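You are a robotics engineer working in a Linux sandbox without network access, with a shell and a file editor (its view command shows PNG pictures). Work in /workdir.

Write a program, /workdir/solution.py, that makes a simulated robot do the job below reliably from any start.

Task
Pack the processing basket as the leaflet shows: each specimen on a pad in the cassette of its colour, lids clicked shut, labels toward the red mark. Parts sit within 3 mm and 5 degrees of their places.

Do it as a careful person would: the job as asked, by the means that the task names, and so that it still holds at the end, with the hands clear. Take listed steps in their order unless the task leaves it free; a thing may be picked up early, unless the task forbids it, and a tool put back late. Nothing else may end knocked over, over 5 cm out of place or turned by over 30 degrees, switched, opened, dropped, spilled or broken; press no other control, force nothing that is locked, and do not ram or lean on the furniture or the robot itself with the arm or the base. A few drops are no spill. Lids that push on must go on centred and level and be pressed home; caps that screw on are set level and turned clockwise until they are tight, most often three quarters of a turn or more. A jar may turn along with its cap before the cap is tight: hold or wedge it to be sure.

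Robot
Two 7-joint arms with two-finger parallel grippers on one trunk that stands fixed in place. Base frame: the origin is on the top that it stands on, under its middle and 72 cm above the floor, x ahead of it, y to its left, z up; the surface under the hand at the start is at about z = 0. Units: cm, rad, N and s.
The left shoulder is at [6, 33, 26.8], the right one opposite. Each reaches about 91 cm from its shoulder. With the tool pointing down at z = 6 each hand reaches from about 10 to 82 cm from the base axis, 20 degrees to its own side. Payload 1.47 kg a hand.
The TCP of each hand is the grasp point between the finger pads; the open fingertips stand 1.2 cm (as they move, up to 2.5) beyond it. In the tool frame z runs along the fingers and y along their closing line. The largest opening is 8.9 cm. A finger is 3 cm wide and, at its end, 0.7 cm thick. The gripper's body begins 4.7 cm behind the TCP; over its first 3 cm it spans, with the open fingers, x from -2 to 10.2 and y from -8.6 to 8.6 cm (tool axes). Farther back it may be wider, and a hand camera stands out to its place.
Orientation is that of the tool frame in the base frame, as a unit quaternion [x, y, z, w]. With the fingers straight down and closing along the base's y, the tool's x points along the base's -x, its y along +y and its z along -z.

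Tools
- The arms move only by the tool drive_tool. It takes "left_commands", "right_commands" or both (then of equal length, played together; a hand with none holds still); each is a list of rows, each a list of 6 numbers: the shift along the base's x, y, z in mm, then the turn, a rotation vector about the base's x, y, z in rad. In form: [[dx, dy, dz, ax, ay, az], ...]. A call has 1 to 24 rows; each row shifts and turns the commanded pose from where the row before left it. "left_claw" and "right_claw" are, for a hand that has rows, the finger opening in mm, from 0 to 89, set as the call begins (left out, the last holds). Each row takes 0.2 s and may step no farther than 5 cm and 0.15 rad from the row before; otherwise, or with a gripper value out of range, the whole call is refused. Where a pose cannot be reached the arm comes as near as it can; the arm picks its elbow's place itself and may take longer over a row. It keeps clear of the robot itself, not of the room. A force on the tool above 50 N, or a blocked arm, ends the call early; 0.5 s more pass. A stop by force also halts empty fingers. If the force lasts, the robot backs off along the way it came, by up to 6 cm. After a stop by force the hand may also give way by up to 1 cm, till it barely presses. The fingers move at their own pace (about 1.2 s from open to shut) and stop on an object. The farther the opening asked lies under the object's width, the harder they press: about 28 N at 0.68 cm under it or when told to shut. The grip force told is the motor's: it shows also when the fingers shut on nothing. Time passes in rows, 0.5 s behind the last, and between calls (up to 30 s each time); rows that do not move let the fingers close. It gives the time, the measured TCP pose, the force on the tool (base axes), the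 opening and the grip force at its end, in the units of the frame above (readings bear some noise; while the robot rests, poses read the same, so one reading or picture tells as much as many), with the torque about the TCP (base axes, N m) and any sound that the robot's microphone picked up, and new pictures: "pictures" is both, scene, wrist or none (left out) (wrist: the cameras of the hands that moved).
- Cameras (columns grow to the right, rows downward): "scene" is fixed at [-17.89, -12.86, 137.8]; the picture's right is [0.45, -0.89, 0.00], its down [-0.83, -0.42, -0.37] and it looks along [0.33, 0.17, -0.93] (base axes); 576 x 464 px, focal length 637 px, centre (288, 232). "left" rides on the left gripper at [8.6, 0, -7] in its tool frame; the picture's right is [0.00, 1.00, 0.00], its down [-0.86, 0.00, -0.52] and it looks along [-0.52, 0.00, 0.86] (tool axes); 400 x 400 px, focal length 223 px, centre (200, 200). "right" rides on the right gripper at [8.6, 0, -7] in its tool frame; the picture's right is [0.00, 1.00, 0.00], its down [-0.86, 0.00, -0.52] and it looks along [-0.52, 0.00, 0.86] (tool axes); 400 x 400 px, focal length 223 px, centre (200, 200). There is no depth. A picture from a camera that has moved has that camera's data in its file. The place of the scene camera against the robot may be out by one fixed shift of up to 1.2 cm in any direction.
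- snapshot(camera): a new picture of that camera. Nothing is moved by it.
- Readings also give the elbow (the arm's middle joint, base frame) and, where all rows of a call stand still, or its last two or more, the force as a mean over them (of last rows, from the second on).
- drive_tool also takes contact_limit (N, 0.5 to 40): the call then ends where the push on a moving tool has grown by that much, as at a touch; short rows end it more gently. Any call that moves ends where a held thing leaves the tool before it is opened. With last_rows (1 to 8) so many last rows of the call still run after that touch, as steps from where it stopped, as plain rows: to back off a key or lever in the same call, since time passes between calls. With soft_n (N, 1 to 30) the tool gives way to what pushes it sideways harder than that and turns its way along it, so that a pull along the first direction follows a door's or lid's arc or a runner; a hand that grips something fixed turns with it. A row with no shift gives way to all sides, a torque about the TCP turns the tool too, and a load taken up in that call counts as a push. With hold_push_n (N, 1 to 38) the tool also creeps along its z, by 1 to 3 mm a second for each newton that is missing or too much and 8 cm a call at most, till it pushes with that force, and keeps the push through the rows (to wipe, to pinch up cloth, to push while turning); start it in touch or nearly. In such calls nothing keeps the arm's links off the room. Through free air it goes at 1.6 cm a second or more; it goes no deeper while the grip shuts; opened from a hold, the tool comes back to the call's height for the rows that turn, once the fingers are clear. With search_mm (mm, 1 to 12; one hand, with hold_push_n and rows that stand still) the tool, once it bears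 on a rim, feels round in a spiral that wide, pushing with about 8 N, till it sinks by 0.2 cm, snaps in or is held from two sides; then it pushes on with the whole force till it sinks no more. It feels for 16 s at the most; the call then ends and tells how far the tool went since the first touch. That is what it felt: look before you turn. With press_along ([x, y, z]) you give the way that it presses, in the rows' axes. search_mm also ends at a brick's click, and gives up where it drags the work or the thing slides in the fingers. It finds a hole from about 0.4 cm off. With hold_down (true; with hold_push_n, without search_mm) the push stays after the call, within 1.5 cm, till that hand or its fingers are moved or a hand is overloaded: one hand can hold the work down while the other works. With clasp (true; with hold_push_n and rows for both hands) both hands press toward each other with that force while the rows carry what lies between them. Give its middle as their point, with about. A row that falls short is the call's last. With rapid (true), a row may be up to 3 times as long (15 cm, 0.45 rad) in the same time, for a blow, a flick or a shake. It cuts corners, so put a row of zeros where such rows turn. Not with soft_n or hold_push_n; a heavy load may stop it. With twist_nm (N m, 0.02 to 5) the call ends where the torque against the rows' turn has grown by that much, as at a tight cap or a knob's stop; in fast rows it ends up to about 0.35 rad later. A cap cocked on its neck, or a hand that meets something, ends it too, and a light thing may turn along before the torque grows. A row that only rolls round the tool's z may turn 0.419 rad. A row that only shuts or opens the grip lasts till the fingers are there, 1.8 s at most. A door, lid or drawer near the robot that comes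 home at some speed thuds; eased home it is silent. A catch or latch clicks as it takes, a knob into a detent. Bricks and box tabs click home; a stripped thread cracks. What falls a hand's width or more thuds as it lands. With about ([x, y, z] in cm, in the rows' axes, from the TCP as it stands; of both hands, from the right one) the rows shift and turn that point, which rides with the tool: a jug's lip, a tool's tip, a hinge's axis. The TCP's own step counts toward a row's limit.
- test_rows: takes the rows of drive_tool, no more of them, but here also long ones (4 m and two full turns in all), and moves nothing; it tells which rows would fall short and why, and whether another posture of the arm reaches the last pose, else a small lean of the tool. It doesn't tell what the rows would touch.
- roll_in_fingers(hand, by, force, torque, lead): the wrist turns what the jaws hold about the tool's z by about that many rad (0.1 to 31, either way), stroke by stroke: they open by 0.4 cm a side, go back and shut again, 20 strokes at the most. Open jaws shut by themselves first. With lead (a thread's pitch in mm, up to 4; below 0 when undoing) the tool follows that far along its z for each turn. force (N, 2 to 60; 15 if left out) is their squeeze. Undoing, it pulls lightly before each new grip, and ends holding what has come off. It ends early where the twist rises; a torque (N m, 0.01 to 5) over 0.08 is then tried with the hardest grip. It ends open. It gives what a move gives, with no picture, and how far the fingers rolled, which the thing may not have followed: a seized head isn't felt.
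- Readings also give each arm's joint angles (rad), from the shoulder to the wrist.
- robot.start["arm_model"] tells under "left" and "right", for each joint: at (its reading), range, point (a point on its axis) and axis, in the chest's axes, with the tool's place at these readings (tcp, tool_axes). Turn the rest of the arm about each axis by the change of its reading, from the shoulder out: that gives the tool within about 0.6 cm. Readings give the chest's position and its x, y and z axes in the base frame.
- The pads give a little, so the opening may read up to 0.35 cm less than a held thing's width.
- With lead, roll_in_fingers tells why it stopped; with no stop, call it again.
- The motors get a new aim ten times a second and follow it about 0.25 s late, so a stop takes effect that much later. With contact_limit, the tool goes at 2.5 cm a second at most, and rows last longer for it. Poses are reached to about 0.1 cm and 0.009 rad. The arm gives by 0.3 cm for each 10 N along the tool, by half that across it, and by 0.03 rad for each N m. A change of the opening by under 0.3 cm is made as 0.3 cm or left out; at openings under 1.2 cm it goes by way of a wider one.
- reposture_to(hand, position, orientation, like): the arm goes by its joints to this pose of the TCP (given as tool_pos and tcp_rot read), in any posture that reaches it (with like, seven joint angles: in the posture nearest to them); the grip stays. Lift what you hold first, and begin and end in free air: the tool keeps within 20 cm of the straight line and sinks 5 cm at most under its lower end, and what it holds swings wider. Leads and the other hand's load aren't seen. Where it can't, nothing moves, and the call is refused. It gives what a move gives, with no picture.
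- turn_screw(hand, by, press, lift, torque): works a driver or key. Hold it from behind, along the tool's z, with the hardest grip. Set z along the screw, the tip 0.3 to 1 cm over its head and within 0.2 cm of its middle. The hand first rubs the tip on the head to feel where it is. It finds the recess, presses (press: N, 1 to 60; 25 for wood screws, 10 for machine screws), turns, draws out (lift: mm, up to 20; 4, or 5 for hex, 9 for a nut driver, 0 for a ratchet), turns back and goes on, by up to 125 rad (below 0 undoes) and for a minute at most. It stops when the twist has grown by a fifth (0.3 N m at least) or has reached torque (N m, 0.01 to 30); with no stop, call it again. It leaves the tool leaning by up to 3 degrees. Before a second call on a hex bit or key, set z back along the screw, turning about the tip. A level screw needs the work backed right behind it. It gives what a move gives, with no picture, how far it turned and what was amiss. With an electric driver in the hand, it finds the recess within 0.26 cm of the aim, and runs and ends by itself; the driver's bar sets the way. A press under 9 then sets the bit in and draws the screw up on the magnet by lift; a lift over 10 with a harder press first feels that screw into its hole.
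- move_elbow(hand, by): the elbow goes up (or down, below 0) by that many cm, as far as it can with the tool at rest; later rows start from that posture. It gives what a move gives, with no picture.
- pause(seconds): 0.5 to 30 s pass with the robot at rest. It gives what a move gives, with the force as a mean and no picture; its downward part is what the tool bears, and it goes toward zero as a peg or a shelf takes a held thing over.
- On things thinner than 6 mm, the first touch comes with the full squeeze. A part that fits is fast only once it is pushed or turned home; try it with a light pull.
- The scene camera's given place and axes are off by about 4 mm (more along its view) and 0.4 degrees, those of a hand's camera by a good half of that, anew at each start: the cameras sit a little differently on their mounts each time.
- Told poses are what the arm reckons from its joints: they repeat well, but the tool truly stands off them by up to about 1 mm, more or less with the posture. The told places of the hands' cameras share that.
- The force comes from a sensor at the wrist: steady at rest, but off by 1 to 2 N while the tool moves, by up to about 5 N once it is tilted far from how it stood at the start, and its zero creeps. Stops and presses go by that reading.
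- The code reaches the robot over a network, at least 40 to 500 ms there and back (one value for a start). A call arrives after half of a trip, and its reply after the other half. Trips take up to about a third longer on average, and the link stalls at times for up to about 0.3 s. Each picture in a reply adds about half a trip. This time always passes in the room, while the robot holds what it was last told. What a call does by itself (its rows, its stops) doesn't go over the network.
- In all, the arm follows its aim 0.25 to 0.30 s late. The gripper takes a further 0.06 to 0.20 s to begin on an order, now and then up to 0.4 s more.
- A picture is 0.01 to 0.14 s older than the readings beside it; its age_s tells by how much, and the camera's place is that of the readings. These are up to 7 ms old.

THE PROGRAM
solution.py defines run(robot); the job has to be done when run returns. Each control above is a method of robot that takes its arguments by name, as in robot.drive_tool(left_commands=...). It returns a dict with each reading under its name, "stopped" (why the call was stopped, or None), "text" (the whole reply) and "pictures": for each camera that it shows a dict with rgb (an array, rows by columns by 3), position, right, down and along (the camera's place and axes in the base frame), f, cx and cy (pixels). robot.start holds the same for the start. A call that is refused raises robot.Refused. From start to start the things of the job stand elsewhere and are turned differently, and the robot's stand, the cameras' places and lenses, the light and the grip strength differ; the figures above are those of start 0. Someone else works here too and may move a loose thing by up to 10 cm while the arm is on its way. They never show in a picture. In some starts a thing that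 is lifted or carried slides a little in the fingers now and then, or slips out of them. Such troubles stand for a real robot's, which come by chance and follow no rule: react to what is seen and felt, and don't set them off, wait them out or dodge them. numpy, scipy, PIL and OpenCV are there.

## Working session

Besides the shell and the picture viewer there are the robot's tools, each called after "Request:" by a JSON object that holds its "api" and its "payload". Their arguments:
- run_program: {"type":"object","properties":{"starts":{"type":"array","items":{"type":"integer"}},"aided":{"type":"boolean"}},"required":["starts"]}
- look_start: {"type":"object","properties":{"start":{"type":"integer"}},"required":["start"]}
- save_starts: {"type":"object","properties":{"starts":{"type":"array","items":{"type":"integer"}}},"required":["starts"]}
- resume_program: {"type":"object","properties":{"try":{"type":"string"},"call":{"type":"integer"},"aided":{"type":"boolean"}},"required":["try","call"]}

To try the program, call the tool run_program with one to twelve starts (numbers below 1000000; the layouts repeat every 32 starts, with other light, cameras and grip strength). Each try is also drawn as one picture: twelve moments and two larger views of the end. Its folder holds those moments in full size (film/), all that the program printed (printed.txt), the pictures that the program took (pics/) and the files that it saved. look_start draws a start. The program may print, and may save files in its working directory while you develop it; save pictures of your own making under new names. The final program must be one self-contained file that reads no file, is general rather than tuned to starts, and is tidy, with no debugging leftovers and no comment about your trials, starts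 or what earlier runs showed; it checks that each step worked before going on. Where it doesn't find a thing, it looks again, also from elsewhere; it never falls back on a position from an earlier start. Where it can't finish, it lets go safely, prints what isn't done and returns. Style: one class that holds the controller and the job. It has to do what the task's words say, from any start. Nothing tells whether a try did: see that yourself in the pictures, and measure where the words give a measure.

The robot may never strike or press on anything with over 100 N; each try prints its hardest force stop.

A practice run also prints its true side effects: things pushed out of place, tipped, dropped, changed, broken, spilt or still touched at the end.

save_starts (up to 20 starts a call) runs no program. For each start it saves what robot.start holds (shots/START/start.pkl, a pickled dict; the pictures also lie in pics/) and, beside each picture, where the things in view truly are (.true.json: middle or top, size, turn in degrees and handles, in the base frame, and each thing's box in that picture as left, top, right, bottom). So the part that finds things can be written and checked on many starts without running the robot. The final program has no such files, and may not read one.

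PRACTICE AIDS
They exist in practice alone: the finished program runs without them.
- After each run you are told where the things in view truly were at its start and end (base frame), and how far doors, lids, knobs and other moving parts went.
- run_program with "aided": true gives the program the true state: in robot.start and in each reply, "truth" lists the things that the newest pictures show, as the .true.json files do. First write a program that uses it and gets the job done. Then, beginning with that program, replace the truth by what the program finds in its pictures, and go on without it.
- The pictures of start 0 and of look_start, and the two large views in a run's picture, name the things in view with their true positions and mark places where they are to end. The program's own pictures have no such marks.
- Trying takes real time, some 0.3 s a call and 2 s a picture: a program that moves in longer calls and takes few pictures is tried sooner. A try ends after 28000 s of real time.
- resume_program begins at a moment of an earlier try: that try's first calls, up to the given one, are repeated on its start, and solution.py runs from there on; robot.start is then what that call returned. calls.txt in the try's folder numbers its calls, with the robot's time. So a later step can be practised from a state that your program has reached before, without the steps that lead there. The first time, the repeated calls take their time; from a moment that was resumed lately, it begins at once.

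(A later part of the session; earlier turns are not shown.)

```bash
cd /workdir; sed -n 420,800p dev/main.py
```

```text
            crossings = (boxes.reshape(-1, 1, 3, 2) - start[..., None]) / ray[..., None]
            enter, leave = crossings.min(3).max(2), crossings.max(3).min(2)
            seen &= ~((enter < leave) & (leave > 0.004) & (enter < 1)).any(0)
        return seen

    @staticmethod
    def placed(parts, pose):
        return [Record(**{**vars(p), 'pose': pose @ p.pose}) for p in parts]

    @staticmethod
    def template(parts):
        """The look of a stack of parts from above: weights on the picture's maps, each at its height."""
        cell = parts[0].shape.cell
        nx, ny = np.ceil((parts[0].shape.size[:2] / 2 + 0.9) / cell).astype(int)
        grid = np.dstack(np.meshgrid(np.arange(-nx, nx + 1) * cell, np.arange(-ny, ny + 1) * cell, 0))
        open_above, layers = np.ones(grid.shape[:2], bool), {}
        for p in reversed(parts):
            x, y, _ = np.moveaxis(carry(inv(p.pose), grid + [0, 0, p.pose[2, 3]]), 2, 0)
            length, breadth, height = p.shape.size
            ring = p.kind == 'specimen'
            outside = np.hypot(x, y) - length / 2 if ring else np.maximum(abs(x) - length / 2, abs(y) - breadth / 2)
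            if len(p.shape.marks) and cell < 0.15:
                ink = sum(np.clip((hx - abs(x - mx)) / cell + 0.5, 0, 1) * np.clip((hy - abs(y - my)) / cell + 0.5, 0, 1)
                          for mx, my, _, hx, hy in p.shape.marks)
                plate = open_above & (outside < (0 if p.kind == 'lid' else -0.4))
                if (ink * plate).sum() > 1:
                    key = 'dark', round(p.pose[2, 3] + p.shape.marks[0, 2], 1)
                    layers[key] = layers.get(key, 0) + (ink - ink[plate].mean()) * plate
            around = (outside > 0.3) & (outside < 0.9)
            for colour, low, high in ((p.colour, -0.45, 0), ('tan', -9, -0.5)) if ring else ((p.colour, -9, 0),):
                inside = open_above & (low < outside) & (outside < high)
                if colour and inside.sum() * cell ** 2 > 3:
                    key = colour, round(p.pose[2, 3] + 0.7 * height, 1)
                    layers[key] = layers.get(key, 0) + (inside / inside.sum() - around / around.sum()) * 4 / cell ** 2
            open_above &= outside > 0
        total = sum(weights[weights > 0].sum() for weights in layers.values())
        return [(name, z, (weights / total).astype('f4')) for (name, z), weights in layers.items()]

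    def search(self, views, parts, guess, radius, spread, count=1):
        """The best (score, pose) matches within radius and spread (rad) of the guess, in its plane."""
        base, layers = parts[0].shape, self.template(parts)
        cell, gap = base.cell, 0.8 * base.size[:2].min()
        reach = int(radius / cell)
        ny, nx = np.array(layers[0][2].shape) // 2 + reach
        matches = []
        for turn in np.arange(-int(spread / base.step), int(spread / base.step) + 1) * base.step:
            pose, scores = guess @ upright(0, 0, 0, turn), 0
            for name, z, weights in layers:
                plane = pose @ [[cell, 0, -nx * cell], [0, cell, -ny * cell], [0, 0, z], [0, 0, 1]]
                flat = sum(cv2.warpPerspective(view.maps[name], view.lens @ (inv(view.eye) @ plane)[:3],
                                               (2 * nx + 1, 2 * ny + 1), flags=cv2.INTER_LINEAR | cv2.WARP_INVERSE_MAP)
                           for view in views)
                scores = scores + cv2.matchTemplate(flat, weights, cv2.TM_CCORR) / len(views)
            for _ in range(count):
                _, score, _, (u, v) = cv2.minMaxLoc(scores)
                matches.append((score, pose @ upright((u - reach) * cell, (v - reach) * cell, 0)))
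                cv2.circle(scores, (u, v), int(gap / cell), -9, -1)
        best = []
        for score, pose in sorted(matches, key=lambda match: -match[0]):
            if len(best) < count and all(apart(pose, other) > gap for _, other in best):
                best.append((score, pose))
        return best

    @staticmethod
    def tint(colour, against=None):
        """Weights on red, green and blue that show a colour and ignore grey and the colour against which it lies."""
        def chroma(name):
            rgb = cv2.cvtColor(np.float32([[[COLOURS[name][0], 1, 1]]]), cv2.COLOR_HSV2RGB)[0, 0]
            return (rgb - rgb.mean()) / norm(rgb - rgb.mean())
        weights = chroma(colour)
        if against:
            weights = weights - max(0, weights @ chroma(against)) * chroma(against)
        return weights / (weights @ chroma(colour))

    def outline(self, view, p):
        """Points on a part's outline as the camera sees it, with the directions across and along it."""
        corners = carry(p.pose, p.shape.hull)
        ring = corners[cv2.convexHull(self.project(view, corners).astype('f4'), returnPoints=False)[:, 0]]
        points, along = [], []
        for a, b in zip(ring, np.roll(ring, -1, 0)):
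            count = int(norm(b - a) / 0.42)
            points += [a + (b - a) * (k + 0.5) / count for k in range(count)]
            along += [(b - a) / norm(b - a)] * count
        points, along = np.reshape(points, (-1, 3)), np.reshape(along, (-1, 3))
        across = np.cross(along, points - view.eye[:3, 3])
        across *= (np.sign(((points - corners.mean(0)) * across).sum(1)) / norm(across, axis=1))[:, None]
        return points, across, 0.12 * along

    def probe(self, view, image, points, across, along, half, span):
        """Scans across marks of a given half width, or across outlines (half = 0).

        Each row holds the expected point, the pixel where it was found, the picture's direction across it and a weight.
        """
        offsets = np.linspace(-span, span, 21)

        def profile(shift):
            lines = points[:, None] + across[:, None] * (offsets + shift)[:, None]
            return self.sample(view, image, lines[:, :, None] + along[:, None, None] * [[-1], [0], [1]]).mean(2)

        if half:
            light = profile(half + 0.07) + profile(-half - 0.07)
            contrast = (light - profile(half - 0.07) - profile(0.07 - half)) / (light.mean(1, keepdims=True) + 10)
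        else:
            inner = profile(-0.06)
            contrast = (inner - profile(0.06)) / (abs(np.percentile(inner, 75)) + 15)
        peak = contrast.argmax(1).clip(1, len(offsets) - 2)
        before, top, after = (contrast[np.arange(len(points)), peak + k] for k in (-1, 0, 1))
        nudge = np.clip((after - before) / (4 * top - 2 * before - 2 * after + 1e-6), -1, 1)
        found = points + across * (offsets[peak] + nudge * span / 10)[:, None]
        pixels = self.project(view, found)
        tangent = self.project(view, found + 0.1 * along) - pixels
        weight = (top >= np.maximum(before, after)) * (top > 0.05) * np.clip(top / max(np.median(top), 0.1), 0, 1)
        return np.c_[points, pixels, tangent[:, ::-1] * [1, -1] / norm(tangent, axis=1)[:, None], weight]

    def measure(self, view, parts, span, around, against):
        """Probes the parts' visible marks; the outline serves where there are none, and for a wide span."""
        rows = [np.zeros((0, 8))]
        for p in parts:
            marks = p.shape.marks
            if len(marks) and (span < 0.3 or not p.colour):
                points = carry(p.pose, marks[:, :3])
                for axis in (0, 1):
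                    half, across = marks[0, 3 + axis], p.pose[None, :3, axis]
                    along = p.pose[None, :3, 1 - axis] * marks[0, 4 - axis] / 2
                    seen = np.all([self.visible(view, points + side * across * (half + 0.08), parts + around)
                                   for side in (1, -1)], 0)
                    if seen.any():
                        rows.append(self.probe(view, view.maps['grey'], points[seen], across, along, half,
                                               min(span, 2.5 * half)))
            elif len(parts) == 1:
                points, across, along = self.outline(view, p)
                seen = self.visible(view, points + 0.05 * across, around)
                if seen.any():
                    rows.append(self.probe(view, view.rgb @ self.tint(p.colour, against), points[seen], across[seen],
                                           along[seen], 0, span))
        return np.vstack(rows)

    def fit(self, views, parts, pose, slack, around=(), against=None):
        """Refines a pose by robust least squares; slack is how far it may shift and turn in its own axes.

        The result has the pose, and the count and share of the probes that agree with it.
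        """
        rough = parts[0].kind == 'specimen'
        noise, slack = (1.5 if rough else 0.3), np.r_[slack, 0.03 if rough else 1e-5]
        slack[3:] *= (0.2, 0.2, 0.01, 1) if rough else 1
        start, change = pose, np.zeros(7)
        for span in (0.5, 0.35, 0.2, 0.2) if parts[0].colour else (0.28, 0.2):
            found = [self.measure(view, self.placed(parts, pose), span, list(around), against) for view in views]
            local = [carry(inv(pose), rows[:, :3]) for rows in found]
            weight = np.concatenate([rows[:, 7] for rows in found])

            def errors(x):
                moved = start @ frame(x[:3], x[3:6]) @ np.diag([1 + x[6], 1 + x[6], 1, 1])
                return np.concatenate([((self.project(view, carry(moved, points)) - rows[:, 3:5]) * rows[:, 5:7]).sum(1)
                                       for view, points, rows in zip(views, local, found)])

            for width in np.maximum((12 * span, 5 * span, 0), 2 * noise):
                error = errors(change)
                slopes = np.array([errors(change + step) - error for step in 1e-4 * np.eye(7)]) / 1e-4
                trust = weight / (1 + (error / width) ** 2) / (3 * noise ** 2)
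                change = change - np.linalg.solve(slopes * trust @ slopes.T + np.diag(slack ** -2.0),
                                                  slopes * trust @ error + change / slack ** 2)
            pose = start @ frame(change[:3], change[3:6])
        agree = (weight > 0) & (abs(errors(change)) < 2.5 * noise)
        return Record(pose=pose, count=agree.sum(), probes=len(agree), share=agree.sum() / max(len(agree), 12))

    def lock(self, views, parts, pose, slack, around=(), against=None):
        """A fit that has not slipped by a row of holes or slots: it moves on while a neighbouring one is better."""
        best = self.fit(views, parts, pose, slack, around, against)
        pitch = 0.4 if parts[0].kind in ('cassette', 'lid') else 0.95
        for _ in range(4 if parts[0].colour is None and best.share > 0.4 else 0):
            fits = [self.fit(views, parts, best.pose @ upright(x * pitch, y * pitch, 0), slack, around)
                    for x, y in ((1, 0), (-1, 0), (0, 1), (0, -1))]
            rival = max(fits, key=lambda fit: 3 * fit.count - 2 * fit.probes)
            if 3 * (rival.count - best.count) <= 2 * (rival.probes - best.probes):
                break
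            best = rival
        return best

    # ------------------------------------------------------------------ finding things

    def looks_right(self, view, item, pose):
        """Tells apart the things whose marks or outlines are alike."""
        def mean(image, points):
            return self.sample(view, image, carry(pose, points)).mean()

        if item.kind == 'specimen':
            rim, (low, high) = item.shape.hull[1::2], COLOURS[item.colour][1:3]
            ink = np.float32([[[mean(channel, rim) for channel in cv2.split(view.rgb)]]])
            return low < cv2.cvtColor(ink, cv2.COLOR_RGB2HSV)[0, 0, 0] < high \
                and mean(view.maps['tan'], rim * (0.5, 0.5, 1)) > 0.4
        if item.kind == 'lid':
            return sum(mean(view.maps[colour], item.shape.marks[:, :3]) for colour in COLOURS) < 0.4
        if item.kind in PLATES:
            handle = mean(view.maps['grey'], [(x, y, 2.6) for x in (-1.2, 0, 1.2) for y in (-0.2, 0.2)])
            plate = mean(view.maps['grey'], [(x, y, 0.3) for x in (-4.2, -3.2, 3.2, 4.2) for y in (-1.4, 1.4)])
            return (handle < 0.6 * plate) == (item.kind == 'cover')
        return True

    def in_basket(self, pose):
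        return self.basket is not None and (abs(carry(inv(self.basket), pose[:3, 3])[:2]) < (9, 4)).all()

    def is_packed(self, item, pose):
        """Whether a pose is just that of a like part in the basket, or of the basket's own floor."""
        alike = PLATES + ('basket',) if item.kind in PLATES else (item.kind,)
        return any(p.kind in alike and p.colour == item.colour and apart(p.pose, pose) < 2.5
                   and abs(p.pose[2, 3] + 1.5 * (p.kind == 'basket') - pose[2, 3]) < 1.1
                   for p in self.placed(self.packed, self.basket))

    def detect(self, view, item, centre, radius):
        """Poses of parts like this one that lie flat within radius of a point on the table, the surest first."""
        if item.kind in PLATES + ('basket',):
            matches = self.search([view], [part('tier')], upright(*centre, 0.9), radius, np.pi / 2, 3)
            fits = [self.lock([view], [part('tier')], pose, LOOSE[:3] + (0.03, 0.03, 0.1))
                    for score, pose in matches if score > 0.3]
            poses = [fit.pose for fit in fits if fit.share > 0.6 and fit.count > 40]
            if item.kind == 'basket':
                return [raised(pose, -1.5) for pose in poses if pose[2, 3] > 1]
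        else:
            guess = upright(*centre, GRIPS[item.kind].rests[-1], self.tray_yaw)
            matches = self.search([view], [part(item.kind, item.colour)], guess, radius, np.pi / 2, 5)
            poses = [pose for score, pose in matches if score > (0.6 if item.kind in ('cassette', 'pad') else 0.42)]
        return [pose for pose in poses if self.looks_right(view, item, pose) and not self.in_basket(pose)]

    def stations(self, kind):
        """Places to look from, those where this kind most likely lies first."""
        side = {'basket': 0, 'cassette': 1, 'tier': 1, 'cover': 1}.get(kind, -1)
        spots = [(x, y) for y in (37, 5, -27) for x in (39, 28)]
        spots.sort(key=lambda spot: abs(spot[1] - 5 - 32 * side))
        spots += [(33, 52), (33, -45), (20, 15), (20, -15)]
        return [('left' if y > 0 else 'right', upright(x, y, 28, np.pi) @ DOWN) for x, y in spots]

    def survey(self, kind, colour):
        """Yields loose parts of one kind: first those seen before, then what shows from one station after another."""
        def known():
            while match := next((p for p in self.sightings if (p.kind, p.colour) == (kind, colour)), None):
                self.sightings = [p for p in self.sightings if p is not match]
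                yield match

        yield from known()
        for hand, station in self.stations(kind):
            self.make_way(hand)
            if self.travel(hand, station):
                view = self.look(hand)
                poses = self.detect(view, part(kind, colour), carry(view.tool, (-2, 0, 0))[:2], 30)
                self.sightings += [part(kind, colour, pose) for pose in poses]
                yield from known()

    def confirm(self, views, item, pose, slack=LOOSE):
        """The fit of a loose part near a pose, or None if the views do not bear it out."""
        turns = (0, np.pi) if item.kind == 'cassette' else (0,)
        fit = max((self.lock(views, [part(item.kind, item.colour)], pose @ upright(0, 0, 0, turn), slack,
                             self.placed(self.packed, self.basket)) for turn in turns), key=lambda fit: fit.count)
        sound = fit.share > 0.75 and fit.count > 18 and -0.4 < fit.pose[2, 3] < 9
        return fit if sound and self.looks_right(views[0], item, fit.pose) and not self.is_packed(item, fit.pose) else None

    def inspect(self, view, item):
        """The pose of a loose part in a close view: as it was last seen, or else lying flat nearby; or None."""
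        def candidates():
            yield self.search([view], [part(item.kind, item.colour)], item.pose, 2, 0.15)[0][1]
            yield from sorted(self.detect(view, item, item.pose[:2, 3], 13), key=lambda pose: apart(pose, item.pose))

        return next((fit.pose for pose in candidates() if (fit := self.confirm([view], item, pose))), None)

    def examine(self, hand, item):
        """Looks from two sides for a part that may lie at any height and slant; returns its pose or None."""
        views, yaw = [], yaw_of(self.aim[hand])
        for side in (4, -4, 9, -9):
            if len(views) < 2 and self.travel(hand, upright(*item.pose[:2, 3], 16, yaw) @ DOWN @ upright(-2, side, 0)):
                views.append(self.look(hand))
        alone, half = [part(item.kind, item.colour)], item.shape.size[:2].min() / 2
        for slant, ways in ((0, 1), (0.27, 6), (0.55, 12), (0.85, 16))[:4 * bool(views)]:
            planes = [frame((*item.pose[:2, 3], z), slant * np.array([np.cos(a), np.sin(a), 0]))
                      @ upright(0, 0, 0, self.tray_yaw)
                      for z in np.arange(0.2 + half * np.sin(slant), 8, 0.8) for a in np.arange(ways) * 2 * np.pi / ways]
            matches = [self.search(views, alone, plane, 10, np.pi / 2)[0] for plane in planes]
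            fits = [self.confirm(views, item, pose, ASKEW) for score, pose in sorted(matches, key=lambda m: -m[0])[:8]
                    if score > 0.25]
            if any(fits):
                return max(filter(None, fits), key=lambda fit: fit.count).pose
        return None

    def track_basket(self, view, around=(), wide=True):
        """Updates the basket's pose from a view; False if it does not show."""
        for radius, spread in ((1.5, 0.08), (13, np.pi / 2))[:1 + wide]:
            pose = self.search([view], self.packed, upright(*self.basket[:2, 3], 0, yaw_of(self.basket)), radius, spread)
            fit = self.lock([view], self.packed, pose[0][1], LEVEL, around)
            if fit.share > 0.7 and fit.count > 15:
                self.basket = fit.pose
                return True
        return False

    def find_basket(self):
        for seen in self.survey('basket', None):
            self.basket = seen.pose
            if all(self.calibrate(hand) for hand in HANDS[::-1]):
                return
        raise Setback('the basket was not found')

    def calibrate(self, hand):
        """Circles over the basket to learn how the camera sits on the hand, and on which side the red mark is."""
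        self.make_way(hand)
        self.set_opening(hand, 8.9)
        for _ in range(4):
            views, poses = [], []
            distance, bearing = self.polar(hand, self.basket)
            for twist in np.radians((-135, -45, 45, 135)):
                if self.travel(hand, self.outward(hand, distance, bearing, TRAVEL_Z) @ upright(0, 0, 0, -twist)):
                    view = self.look(hand)
                    if not self.track_basket(view):
                        break
                    views.append(view)
                    poses.append(self.fit([view], self.packed, self.basket, LOOSE).pose)
                    if apart(poses[0], poses[-1]) > 1.5:
                        break
            if len(views) > 2 and self.solve_mount(hand, views, poses) and self.read_mark(views):
                return True
        return False

    def solve_mount(self, hand, views, poses):
        corners = [(x, y, 1.8) for x in (-6, 6) for y in (-3, 3)]

        def errors(x):
            true = carry(upright(x[6], x[7], 0, x[8]), corners)
            seen = [carry(view.told @ frame(x[:3], x[3:6]) @ inv(view.eye) @ pose, corners)
                    for view, pose in zip(views, poses)]
            return np.r_[np.ravel(seen - true) / 0.06, x[:3] / 0.25, x[3:6] / 0.0045]

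        solution = least_squares(errors, np.r_[np.zeros(6), self.basket[:2, 3], yaw_of(self.basket)])
        if np.sqrt(np.mean(solution.fun ** 2)) > 1.5:
            return False
        x = solution.x
        self.mount[hand], self.basket = frame(x[:3], x[3:6]), upright(x[6], x[7], 0, x[8])
        for view in views:
            view.eye = view.told @ self.mount[hand]
        return True

    def read_mark(self, views):
        """Turns the basket's frame so that the red mark lies at -y."""
        strip = [(x, -y, 0.7) for x in np.linspace(-1.8, 1.8, 9) for y in (4.3, 4.5, 4.7)]
        turned = self.basket @ upright(0, 0, 0, np.pi)
        here, there = (max(self.sample(view, view.maps['red'], carry(pose, strip)).mean() for view in views)
                       for pose in (self.basket, turned))
        if there > here:
            self.basket = turned
        return max(here, there) > 2 * min(here, there) + 0.1

    # ------------------------------------------------------------------ picking

    @staticmethod
    def grasps(kind):
        """Ways to hold a part: the tool's pose in its frame, the width held, where the fingers go, and a cost.
        Only those without a cost, upright and in the middle, are good to pack with."""
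        grip = GRIPS[kind]
        for crosswise, flip, side, lean in product((0, 1), (1, -1), (0, 1, -1), (0, -0.2, 0.2, -0.35, 0.4, 0.6, 0.8)):
            width, length = (grip.length, grip.width) if crosswise else (grip.width, grip.length)
            tips = 0.15 if crosswise and kind == 'cassette' else grip.tips
            shift = flip * side * min(1.7, length / 2 - 1)
            pose = (upright(0, 0, tips, grip.across + (crosswise + flip - 1) * np.pi / 2) @ DOWN
                    @ frame((shift, 0, 0), (0, lean, 0)) @ upright(np.clip(5 * lean, -1.5, 1.5), 0, -finger_tip(min(width, 9))))
            if width < 8.5:
                cost = 1.5 * crosswise + abs(side) + 3 * abs(lean)
                yield Record(pose=pose, width=width, spot=(crosswise, side), cost=cost and cost + 3)

    @staticmethod
    def alike(item, pose):
        """The poses in which a part looks and fits as in this one."""
        return [pose @ upright(0, 0, 0, turn) for turn in np.arange(0, 6, item.shape.period)]

    def hover(self, item, target, failed):
        """Brings over the part the hand that can most easily take it, shunning the spots where it failed."""
        def cost(hand, grasp):
            total = self.strain(hand, item.pose @ grasp.pose) + grasp.cost + 3 * failed.count(grasp.spot)
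            places = [] if grasp.cost or total == np.inf else self.alike(item, self.basket @ target)
            onward = min((self.strain(hand, pose @ grasp.pose) for pose in places), default=3)
            return total + min(onward, 6) + 0.3 * (hand in self.parked)

        grasps = list(self.grasps(item.kind))
        for choice, limit in (([grasp for grasp in grasps if not grasp.cost], 6), (grasps, 40)):
            ways = sorted(((cost(*way), *way) for way in product(HANDS, choice)), key=lambda way: way[0])
            for total, hand, grasp in ways[:8]:
```

```bash
cd /workdir; sed -n 800,1200p dev/main.py; cat dev/debug.py
```

```text
            for total, hand, grasp in ways[:8]:
                low = item.pose @ grasp.pose
                if total < limit:
                    self.make_way(hand)
                    if self.travel(hand, self.above(low, 7), [low]):
                        return hand, grasp
        raise Setback(f'no hand reaches the {item.kind}')

    @staticmethod
    def resting(item, pose):
        """Snaps a measured pose to the surface that the part lies on."""
        rest = min(GRIPS[item.kind].rests, key=lambda z: abs(z - pose[2, 3]))
        if tilt_of(pose) > (0.2 if item.kind == 'specimen' else 0.07):
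            return pose
        return upright(*pose[:2, 3], rest if abs(rest - pose[2, 3]) < 0.25 else pose[2, 3], yaw_of(pose))

    def pick(self, item, target):
        """Looks until the part is found lying still, then takes it. False if it is not there."""
        grip, failed = GRIPS[item.kind], []
        for _ in range(10):
            hand, grasp = self.hover(item, target, failed)
            opening = min(8.9, grasp.width + grip.room)
            if abs(self.state[hand + '_width'] - opening) > 0.15:
                self.set_opening(hand, opening)
            hovering, high = self.aim[hand], self.look(hand)
            pose = self.inspect(high, item)
            if pose is None and (pose := self.examine(hand, item)) is None:
                return False
            before, item.pose = item.pose, self.resting(item, pose)
            if self.aim[hand] is hovering and apart(before, pose) < 2 and norm(turn_of(inv(before) @ item.pose)) < 0.3:
                if self.close_on(hand, item, grasp, high):
                    return True
                failed.append(grasp.spot)
        return False

    def close_on(self, hand, item, grasp, high):
        """Comes down on a part, looking again from close by, then grips it and lifts it a little."""
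        grip = GRIPS[item.kind]
        ready = raised(grasp.pose, item.shape.size[2] - grip.tips + 1.3)
        self.move(hand, item.pose @ ready)
        fit = self.fit([high, self.look(hand)], [part(item.kind, item.colour)], item.pose, LOOSE,
                       self.placed(self.packed, self.basket))
        if fit.share < 0.7:
            return False
        item.pose = self.resting(item, fit.pose)
        low = item.pose @ grasp.pose
        self.move(hand, item.pose @ ready)
        if not self.feel(hand, low, 0.25) or self.tool(hand)[2, 3] < low[2, 3] + 0.3:
            self.set_opening(hand, grasp.width - grip.squeeze)
            if abs(self.state[hand + '_width'] - grasp.width) < 0.25:
                if item.kind == 'pad' and item.pose[2, 3] == grip.rests[-1]:
                    self.tray_yaw = wrap(yaw_of(item.pose) + np.pi / 2, np.pi) - np.pi / 2
                item.hand, item.grasp, item.pose = hand, grasp, inv(self.tool(hand)) @ item.pose
                item.pose[1, 3] = 0
                self.held = item
                self.move(hand, raised(self.aim[hand], 2), step=0.7)
                return True
            self.set_opening(hand, grasp.width + grip.room)
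        self.move(hand, item.pose @ ready)
        return False

    def check_hold(self, hand):
        item = self.held
        if item and item.hand == hand and self.state[hand + '_width'] < item.grasp.width - GRIPS[item.kind].squeeze + 0.12:
            pose = self.tool(hand) @ item.pose
            self.held = None
            self.sightings.insert(0, part(item.kind, item.colour, upright(*pose[:2, 3], 0.4, yaw_of(pose))))
            raise Setback(f'the {item.kind} left the fingers')

    def let_go(self):
        item, self.held = self.held, None
        self.set_opening(item.hand, item.grasp.width + 0.7)
        self.move(item.hand, self.aim[item.hand] @ upright(0, 0, -2), step=0.7)

    def clear_spots(self, view, item):
        """Poses on the table with nothing but plain surface under and around the held part, the plainest first."""
        smooth = cv2.GaussianBlur(np.log(view.rgb + 10), (0, 0), 1)
        busy = cv2.morphologyEx(smooth, cv2.MORPH_GRADIENT, np.ones((3, 3))).max(2)
        half = item.shape.size[:2] / 2 + 2
        patch = np.array([(x, y, 0.2) for x, y in product(*(np.linspace(-h, h, int(6 * h)) for h in half))])
        held, spots = self.placed([item], view.tool), []
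        for x, y, yaw in product(range(-20, 19, 2), range(-26, 27, 2), np.arange(4) * np.pi / 4):
            pose = upright(*carry(view.tool, (x, y, 0))[:2], 0, self.tray_yaw + yaw)
            if pose[0, 3] > 15 and 22 < self.polar(item.hand, pose)[0] < 56 and apart(pose, self.basket) > 11 + half.max():
                spots.append((self.sample(view, busy, carry(pose, patch)).max(), pose))
        return (pose for score, pose in sorted(spots, key=lambda spot: spot[0])
                if score < 0.12 and self.visible(view, carry(pose, patch), held).all())

    def set_aside(self):
        """Puts the held part down on a clear spot, from where it can be taken anew."""
        item = self.held
        hand = item.hand
        for distance, bearing in product((36, 28), (0.6, 0, -0.6)):
            if not self.travel(hand, self.outward(hand, distance, bearing * (1 if hand == 'right' else -1), 28)):
                continue
            for spot in islice(self.clear_spots(self.look(hand), item), 4):
                spot = min((spot, spot @ upright(0, 0, 0, np.pi)), key=lambda pose: self.strain(hand, pose @ inv(item.pose)))
                low = spot @ inv(item.pose)
                if self.strain(hand, low) < 10 and self.travel(hand, self.above(low), [low]):
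                    self.move(hand, raised(low, 4))
                    if self.feel(hand, raised(low, -1), 0.4):
                        self.sightings.insert(0, part(item.kind, item.colour, at_height(spot, 0.2)))
                        return self.let_go()
        raise Setback(f'there is no clear spot for the {item.kind}')

    # ------------------------------------------------------------------ placing

    def measure_hold(self, view, against=None):
        """Updates how the part sits in the fingers; returns it as it stands in the room."""
        item = self.held
        alone, expected = [part(item.kind, item.colour)], view.tool @ item.pose
        axis = int(GRIPS[item.kind].across == 0)
        slack = np.array([0.5, 0.5, 0.1 if item.kind == 'pad' else 0.3, 0.005, 0.005, 0.005])
        slack[axis], slack[3 + axis] = 0.04, 0.06
        best = self.fit([view], alone, expected, slack, against=against)
        if best.share < 0.85 or len(item.shape.marks):
            guesses = [raised(expected, -drop) @ frame(turn=pitch * np.eye(3)[axis])
                       for drop in (0, 0.35, 0.7) for pitch in (0, 0.06, -0.06, 0.13, -0.13)]
            pose = max((self.search([view], alone, guess, 1.5, 0)[0] for guess in guesses), key=lambda match: match[0])[1]
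            best = max(best, self.fit([view], alone, pose, slack, against=against), key=lambda fit: fit.count)
        if best.share < 0.5:
            raise Setback(f'the {item.kind} is not seen in the fingers')
        item.pose = inv(view.tool) @ best.pose
        slip = item.pose @ item.grasp.pose
        if tilt_of(slip) > 0.16 or norm(slip[:2, 3]) > 1:
            raise Setback(f'the {item.kind} has slid too far in the fingers')
        return part(item.kind, item.colour, best.pose)

    def release_pose(self, item, target):
        """The tool pose at which the held part is let go: seated, or with the fingertips on its cassette's rim."""
        pose = target @ inv(item.pose)
        if item.kind in ('pad', 'specimen'):
            rim = self.basket[2, 3] + self.cassette_at(inv(self.basket) @ target).pose[2, 3] + 1.7
            pose = at_height(pose, rim + finger_tip(self.state[item.hand + '_width']))
        return raised(pose, 0.1) if item.kind == 'lid' else pose

    def cassette_at(self, target):
        """The uppermost cassette on the target's side of the basket."""
        return [p for p in self.packed if p.kind == 'cassette' and p.pose[0, 3] * target[0, 3] > 0][-1]

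    def backdrop(self, item, target):
        """The colour against which a part shows in its place."""
        return self.cassette_at(target).colour if item.kind == 'pad' else 'teal' if item.kind == 'specimen' else None

    def viewpoints(self, item, low):
        """Poses near the place of release from which the camera sees past the held part."""
        top = at_height(low, max(self.above(low)[2, 3], low[2, 3] + 5.5))
        if item.kind in PLATES:
            return sorted((top @ upright(-3, side * 12, 0) for side in (1, -1)), key=lambda pose: self.strain(item.hand, pose))
        return [top @ upright(-back, 0, 0) for back in (5, 2.5)]

    def approach(self, item, target):
        """Carries the part to a viewpoint at the basket and looks until the basket is found standing still."""
        hand = item.hand
        for _ in range(5):
            before = self.basket
            goals = sorted(self.alike(item, target), key=lambda goal: self.strain(hand, before @ goal @ inv(item.pose)))
            for goal in goals:
                low = self.release_pose(item, before @ goal)
                if any(self.travel(hand, pose, [at_height(low, pose[2, 3]), low]) for pose in self.viewpoints(item, low)):
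                    break
            else:
                raise Setback(f'the place of the {item.kind} is out of reach')
            view = self.look(hand)
            held = self.measure_hold(view)
            if not self.track_basket(view, [held]):
                self.seek_basket(hand)
            elif apart(before, self.basket) < 0.5 and abs(wrap(yaw_of(before) - yaw_of(self.basket))) < 0.06:
                return goal
        raise Setback('the basket was not found standing still')

    def seek_basket(self, hand):
        """Looks for the basket from higher up and from the sides."""
        for x, y in ((-4, 0), (-4, 12), (-4, -12), (8, 0), (-14, 0)):
            pose = at_height(frame((self.basket - self.aim[hand])[:3, 3]) @ self.aim[hand], 20) @ upright(x, y, 0)
            if self.travel(hand, pose):
                view = self.look(hand)
                if self.track_basket(view, self.placed([self.held], view.tool) if self.held else []):
                    return
        raise Setback('the basket is lost from sight')

    def settle(self, hand, goal):
        """Moves to a pose and takes out what the arm then misses of it."""
        self.move(hand, goal)
        for _ in range(2):
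            miss = (goal - self.tool(hand))[:3, 3] * (1, 1, 0)
            if norm(miss) > 0.05:
                self.move(hand, frame(miss) @ self.aim[hand])

    def lower(self, item, goal):
        """Sets the held part down, feeling round if it catches on an edge; False if it does not get there."""
        hand, grip = item.hand, GRIPS[item.kind]
        low = self.release_pose(item, self.basket @ goal)
        self.move(hand, at_height(low, self.aim[hand][2, 3]))
        self.move(hand, raised(low, grip.entry))
        view = self.look(hand)
        held = self.measure_hold(view, self.backdrop(item, goal))
        fit = self.fit([view], self.packed, self.basket, LEVEL, [held])
        self.note(fit)
        if fit.probes > 30 and fit.share < 0.4:
            return False
        low = self.release_pose(item, self.basket @ goal)
        self.settle(hand, raised(low, grip.entry - 0.3))
        for x, y in ((0, 0), (0, 1), (0, -1), (1, 0), (-1, 0), (1, 1), (-1, -1), (1, -1), (-1, 1)):
            if x or y:
                self.settle(hand, at_height(low @ upright(0.1 * x, 0.1 * y, 0), self.aim[hand][2, 3] + 0.3))
            self.feel(hand, at_height(self.aim[hand], low[2, 3] - 0.5))
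            gap = self.tool(hand)[2, 3] - low[2, 3]
            if gap < grip.play:
                if grip.press and gap > 0.2:
                    self.drive(hand, [self.aim[hand]] * int(6 + 5 * gap), hold_push_n=10)
                return gap > -0.4
        return False

    def place(self, item, target):
        """Brings the held part to its place and lets go; returns the place in the basket's frame."""
        for _ in range(2):
            goal = self.approach(item, target)
            if self.lower(item, goal):
                self.let_go()
                return goal
        raise Setback(f'the {item.kind} did not go into its place')

    def seat_error(self, hand, item, goal):
        """Looks at the part that was let go; returns its pose relative to its place, or None if it does not show."""
        back = 0 if item.kind in PLATES else 4.5
        self.rise(hand, 3.5)
        if self.reachable(hand, [self.aim[hand] @ upright(-back, 0, 0)]):
            self.move(hand, self.aim[hand] @ upright(-back, 0, 0))
        view = self.look(hand)
        if back:
            self.track_basket(view, [part(item.kind, item.colour, self.basket @ goal)], wide=False)
        marked = len(item.shape.marks) > 0
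        slack = (0.3, 0.3, 0.3, 0.05, 0.05, 0.05) if marked else (0.3, 0.3, 0.05, 0.01, 0.01, 0.05)
        fit = self.lock([view], [part(item.kind, None if marked else item.colour)], self.basket @ goal, slack,
                        self.placed(self.packed, self.basket), self.backdrop(item, goal))
        self.note(item, fit, inv(self.basket @ goal) @ fit.pose)
        return inv(self.basket @ goal) @ fit.pose if fit.share > 0.6 else None

    def press(self, hand, item, goal):
        """Presses on the part's middle with shut fingers, harder each time; True if it clicks."""
        self.set_opening(hand, 0)
        face = self.basket @ goal @ upright(0, 0, GRIPS[item.kind].press + finger_tip(0))
        face = min((face @ upright(0, 0, 0, turn) @ DOWN for turn in (np.pi / 2, -np.pi / 2)),
                   key=lambda pose: norm(turn_of(inv(self.aim[hand]) @ pose)))
        self.move(hand, at_height(face, self.aim[hand][2, 3]))
        self.move(hand, raised(face, 0.5 + GRIPS[item.kind].play))
        self.feel(hand, raised(face, -0.5))
        for force in (14, 26, 38):
            if not self.state['heard']:
                self.drive(hand, [self.aim[hand]] * 6, hold_push_n=force)
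        clicked = bool(self.state['heard'])
        self.move(hand, raised(face, 2))
        return clicked

    def check_seat(self, hand, item, goal):
        """Makes sure that the part sits in its place, pressing it home if need be; returns its pose in the basket."""
        for _ in range(2):
            error = self.seat_error(hand, item, goal)
            if error is None or norm(error[:2, 3]) > 0.33 or abs(yaw_of(error)) > 0.07:
                break
            pose = goal @ upright(*error[:2, 3], 0, yaw_of(error))
            level = abs(error[2, 3]) / 0.35 + tilt_of(error) / 0.09 < 1.3
            if level and (item.kind != 'lid' or self.press(hand, item, pose)):
                return pose
            if not level and GRIPS[item.kind].press and item.kind != 'lid':
                self.press(hand, item, pose)
        self.sightings.insert(0, part(item.kind, item.colour, self.basket @ goal @ (frame() if error is None else error)))
        raise Setback(f'the {item.kind} does not sit in its place')

    def note(self, *_):
        pass

    def install(self, kind, colour, target):
        """Fetches a part and puts it at the target, a pose in the basket's frame."""
        problem = Setback(f'the {kind} could not be gripped well')
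        for _ in range(8):
            try:
                if self.held:
                    self.set_aside()
                if not any(self.pick(item, target) for item in self.survey(kind, colour)):
                    problem = Setback(f'no {kind} was found that could be taken')
                    break
                item = self.held
                if not item.grasp.cost:
                    goal = self.place(item, target)
                    self.packed.append(part(kind, colour, self.check_seat(item.hand, item, goal)))
                    return
            except Setback as setback:
                problem = setback
                self.note(setback)
        raise problem

    # ------------------------------------------------------------------ the job

    def run(self):
        try:
            self.find_basket()
            for kind, colour, x, z in LEAFLET:
                target = upright(x, 0, z)
                if kind in ('pad', 'specimen', 'lid'):
                    target = self.cassette_at(target).pose @ upright(0, CAVITY_Y, z)
                self.install(kind, colour, target)
            print('The basket is packed.')
        except Setback as setback:
            left = [f'{colour} {kind}' if colour else kind for kind, colour, *_ in LEAFLET[len(self.packed) - 1:]]
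            print(f'Stopped, as {setback}. Not packed:', ', '.join(left))
        self.withdraw()

    def withdraw(self):
        """Puts down what is still held and takes both hands out of the way."""
        with suppress(Setback):
            if self.held:
                self.set_aside()
        for hand in sorted(HANDS, key=lambda hand: hand in self.parked):
            with suppress(Setback):
                self.park(hand)


def run(robot):
    BasketPacker(robot).run()


# ======== development harness ========
import pickle, time, traceback
np.set_printoptions(precision=2, suppress=True, linewidth=200)
LOG = open('log.txt', 'w')
def log(*a): print(*a, file=LOG, flush=True)
def loud(*a): log(*a); print(*a)
def fmt(T): return '[%.2f %.2f %.2f y%.1f t%.1f]' % (*T[:3, 3], np.degrees(yaw_of(T)), np.degrees(tilt_of(T)))
NAMES = {'basket': 'processing', 'tier': 'upper tier', 'cover': 'basket cover', 'cassette': 'large cassette', 'lid': 'cassette lid', 'pad': 'biopsy', 'specimen': 'inked'}
class Spy:
    def __init__(s, robot): s.r = robot; s.Refused = robot.Refused; s.start = robot.start; s.n = 0; s.truth = None; s.pic = None; s.refused = 0
    def __getattr__(s, name):
        f = getattr(s.r, name)
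        def call(**kw):
            try: r = f(**kw)
            except s.Refused as e:
                s.refused += 1; log('  #%d REFUSED' % s.n, name, str(e)[:60], kw.get('hand'), np.round(kw.get('position', 0), 1), np.round(kw.get('like', 0), 1), 'from', np.round(s.owner.joints(kw['hand']), 1) if 'hand' in kw else ''); raise
            s.n += 1
            if name == 'snapshot': s.truth = r.get('truth'); s.pic = r['pictures'][kw['camera']]
            elif name == 'test_rows':
                if 'every row' not in r['text']: log('  #%d test' % s.n, r['text'][:150].replace('\n', ' '))
            else:
                h = kw.get('hand') or ('left' if 'left_commands' in kw else 'right')
                if r['stopped'] or r.get('heard') or 'short' in r['text'] or h + '_claw' in kw or 'hold_push_n' in kw:
                    log('  #%d' % s.n, name[:5], h, 't', r['t'], r[h + '_tool_pos'], 'F', r[h + '_force'], 'w', r[h + '_width'], r[h + '_finger_force'], 'q', np.round(r[h + '_joint angles'], 1), r.get('heard') or '', (r['stopped'] or '').replace('the force on the tool changed by as much as was asked', 'TOUCH').split('; the commanded')[0][:140], r['text'][:200] if 'short' in r['text'] else '')
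            return r
        return call
class Debug(BasketPacker):
    def __init__(s, robot):
        super().__init__(Spy(robot)); s.robot.owner = s; s.views = []; s.t0 = time.time(); s.lastfit = ''; s.seats = []; s.step = ''
    def true(s, kind, pose):
        c = [t for t in s.robot.truth or [] if NAMES[kind] in t['name']]
        if not c: return ''
        t = min(c, key=lambda t: norm(np.array(t['centre']) - carry(pose, (0, 0, SHAPES[kind].size[2] / 2))))
        d = carry(pose, (0, 0, SHAPES[kind].size[2] / 2 if kind != 'basket' else 3.85)) - t['centre']
        return 'err %s yaw %.1f tilt %s' % (d, np.degrees(wrap(yaw_of(pose) - np.radians(t['yaw']), SHAPES[kind].period)), t['tilt'])
    def true_seat(s, kind, target):
        T = s.robot.truth or []
        c = [t for t in T if NAMES[kind] in t['name']]; b = [t for t in T if NAMES['basket'] in t['name']]
        if not c or not b: return None
        B = upright(*b[0]['centre'][:2], 0, np.radians(b[0]['yaw']))
        if abs(wrap(yaw_of(B) - yaw_of(s.basket))) > 1: return 'BASKET FLIPPED'
        G = B @ upright(np.sign(target[0, 3]) * 4.1 * (kind not in PLATES), CAVITY_Y * (kind in ('pad', 'specimen', 'lid')), target[2, 3] + SHAPES[kind].size[2] / 2)
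        t = min(c, key=lambda t: norm(t['centre'] - G[:3, 3]))
        return np.r_[carry(inv(G), t['centre']), np.degrees(wrap(np.radians(t['yaw']) - yaw_of(G), SHAPES[kind].period)), t['tilt']]
    def look(s, hand):
        v = super().look(hand); v.n = len(s.views)
        s.views.append(dict(hand=hand, pic=s.robot.pic, truth=s.robot.truth, state={k: x for k, x in s.state.items() if k.startswith(hand)}, mount=s.mount.get(hand), call=s.robot.n, basket=s.basket, tray_yaw=s.tray_yaw,
                            packed=[(p.kind, p.colour, p.pose) for p in s.packed], held=s.held and (s.held.kind, s.held.colour, s.held.pose)))
        return v
    def detect(s, view, item, centre, radius):
        r = super().detect(view, item, centre, radius); log('  v%d detect' % view.n, item.kind, item.colour, radius, [fmt(p) for p in r]); return r
    def inspect(s, view, item):
        r = super().inspect(view, item); log('  v%d inspect' % view.n, r is not None and fmt(r), r is not None and s.true(item.kind, r), s.lastfit); return r
    def examine(s, hand, item):
        t = time.time(); r = super().examine(hand, item); loud('  v%d examine' % len(s.views), s.step, fmt(item.pose), '->', r is not None and fmt(r), r is not None and s.true(item.kind, r), '%ds' % (time.time() - t)); return r
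    def hover(s, item, *a):
        h, g = super().hover(item, *a); (loud if g.cost else log)('  hover #%d' % s.robot.n, s.step, h, g.spot, 'cost %.1f' % g.cost, fmt(s.aim[h]), np.round(s.joints(h), 1)); return h, g
    def close_on(s, *a):
        r = super().close_on(*a)
        if not r: loud('  close_on failed #%d' % s.robot.n, s.step, s.lastfit)
        return r
    def set_aside(s):
        super().set_aside(); loud('  set aside #%d' % s.robot.n, s.step, fmt(s.sightings[0].pose))
    def fit(s, views, *a, **k):
        r = super().fit(views, *a, **k); s.lastfit = '(%d/%d)' % (r.count, r.probes)
        if len(views) > 1 and a[2] is LOOSE: log('  v%d both' % views[1].n, fmt(r.pose), s.true(a[0][0].kind, r.pose), s.lastfit)
        return r
    def lock(s, *a, **k):
        r = super().lock(*a, **k); s.lastfit = '(%d/%d)' % (r.count, r.probes); return r
    def track_basket(s, view, *a, **k):
        before = s.basket; r = super().track_basket(view, *a, **k); (loud if apart(before, s.basket) > 1.5 else log)('  v%d basket' % view.n, r, fmt(s.basket), s.true('basket', s.basket), s.lastfit); return r
    def solve_mount(s, hand, *a):
        r = super().solve_mount(hand, *a); log('  mount', hand, r, s.mount[hand][:3, 3], turn_of(s.mount[hand]) * 1000, fmt(s.basket), s.true('basket', s.basket)); return r
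    def measure_hold(s, view, *a):
        r = super().measure_hold(view, *a); slip = s.held.pose @ s.held.grasp.pose
        (loud if tilt_of(slip) > 0.06 or norm(slip[:3, 3]) > 0.45 else log)('  v%d hold' % view.n, s.step, fmt(slip), s.true(r.kind, r.pose), s.lastfit); return r
    def lower(s, item, goal):
        n = s.robot.n; r = super().lower(item, goal); (log if r and s.robot.n - n < 9 else loud)('  lower', s.step, r, s.robot.n - n, (s.tool(item.hand) - s.release_pose(item, s.basket @ goal))[:3, 3]); return r
    def press(s, hand, item, goal):
        r = super().press(hand, item, goal); (log if r and item.kind == 'lid' else loud)('  press #%d' % s.robot.n, s.step, r); return r
    def note(s, *a):
        if len(a) == 1 and isinstance(a[0], Exception): loud('SETBACK #%d v%d' % (s.robot.n, len(s.views)), s.step, a[0])
        elif len(a) == 1: log('  v%d entry basket' % (len(s.views) - 1), fmt(inv(s.basket) @ a[0].pose), s.true('basket', a[0].pose), s.lastfit)
        else: s.seat = a[2]; log('  v%d seat' % (len(s.views) - 1), fmt(a[2]), s.true(a[0].kind, a[1].pose), s.lastfit)
    def install(s, kind, colour, target):
        s.step = '%d:%s' % (len(s.packed), kind); log('== %s %s #%d t=%s real=%d' % (s.step, colour, s.robot.n, s.state['t'], time.time() - s.t0))
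        super().install(kind, colour, target)
        e = s.true_seat(kind, target); log('  TRUE', s.step, e); s.seats.append((s.step, e))
def run(robot):
    d = Debug(robot)
    try: d.run()
    except Exception: loud(traceback.format_exc())
    E = [(k, e) for k, e in d.seats if e is not None]
    if E and not any(isinstance(e, str) for _, e in E):
        print('worst true:', [(k, e.round(2).tolist()) for k, e in sorted(E, key=lambda x: -max(norm(x[1][:3]) / 0.3, abs(x[1][3]) / 5, x[1][4] / 5))[:2]])
    elif E: print(E[0])
    loud('calls', d.robot.n, 'refused', d.robot.refused, 'views', len(d.views), 'real', int(time.time() - d.t0))
    pickle.dump(d.views, open('views.pkl', 'wb'))
```

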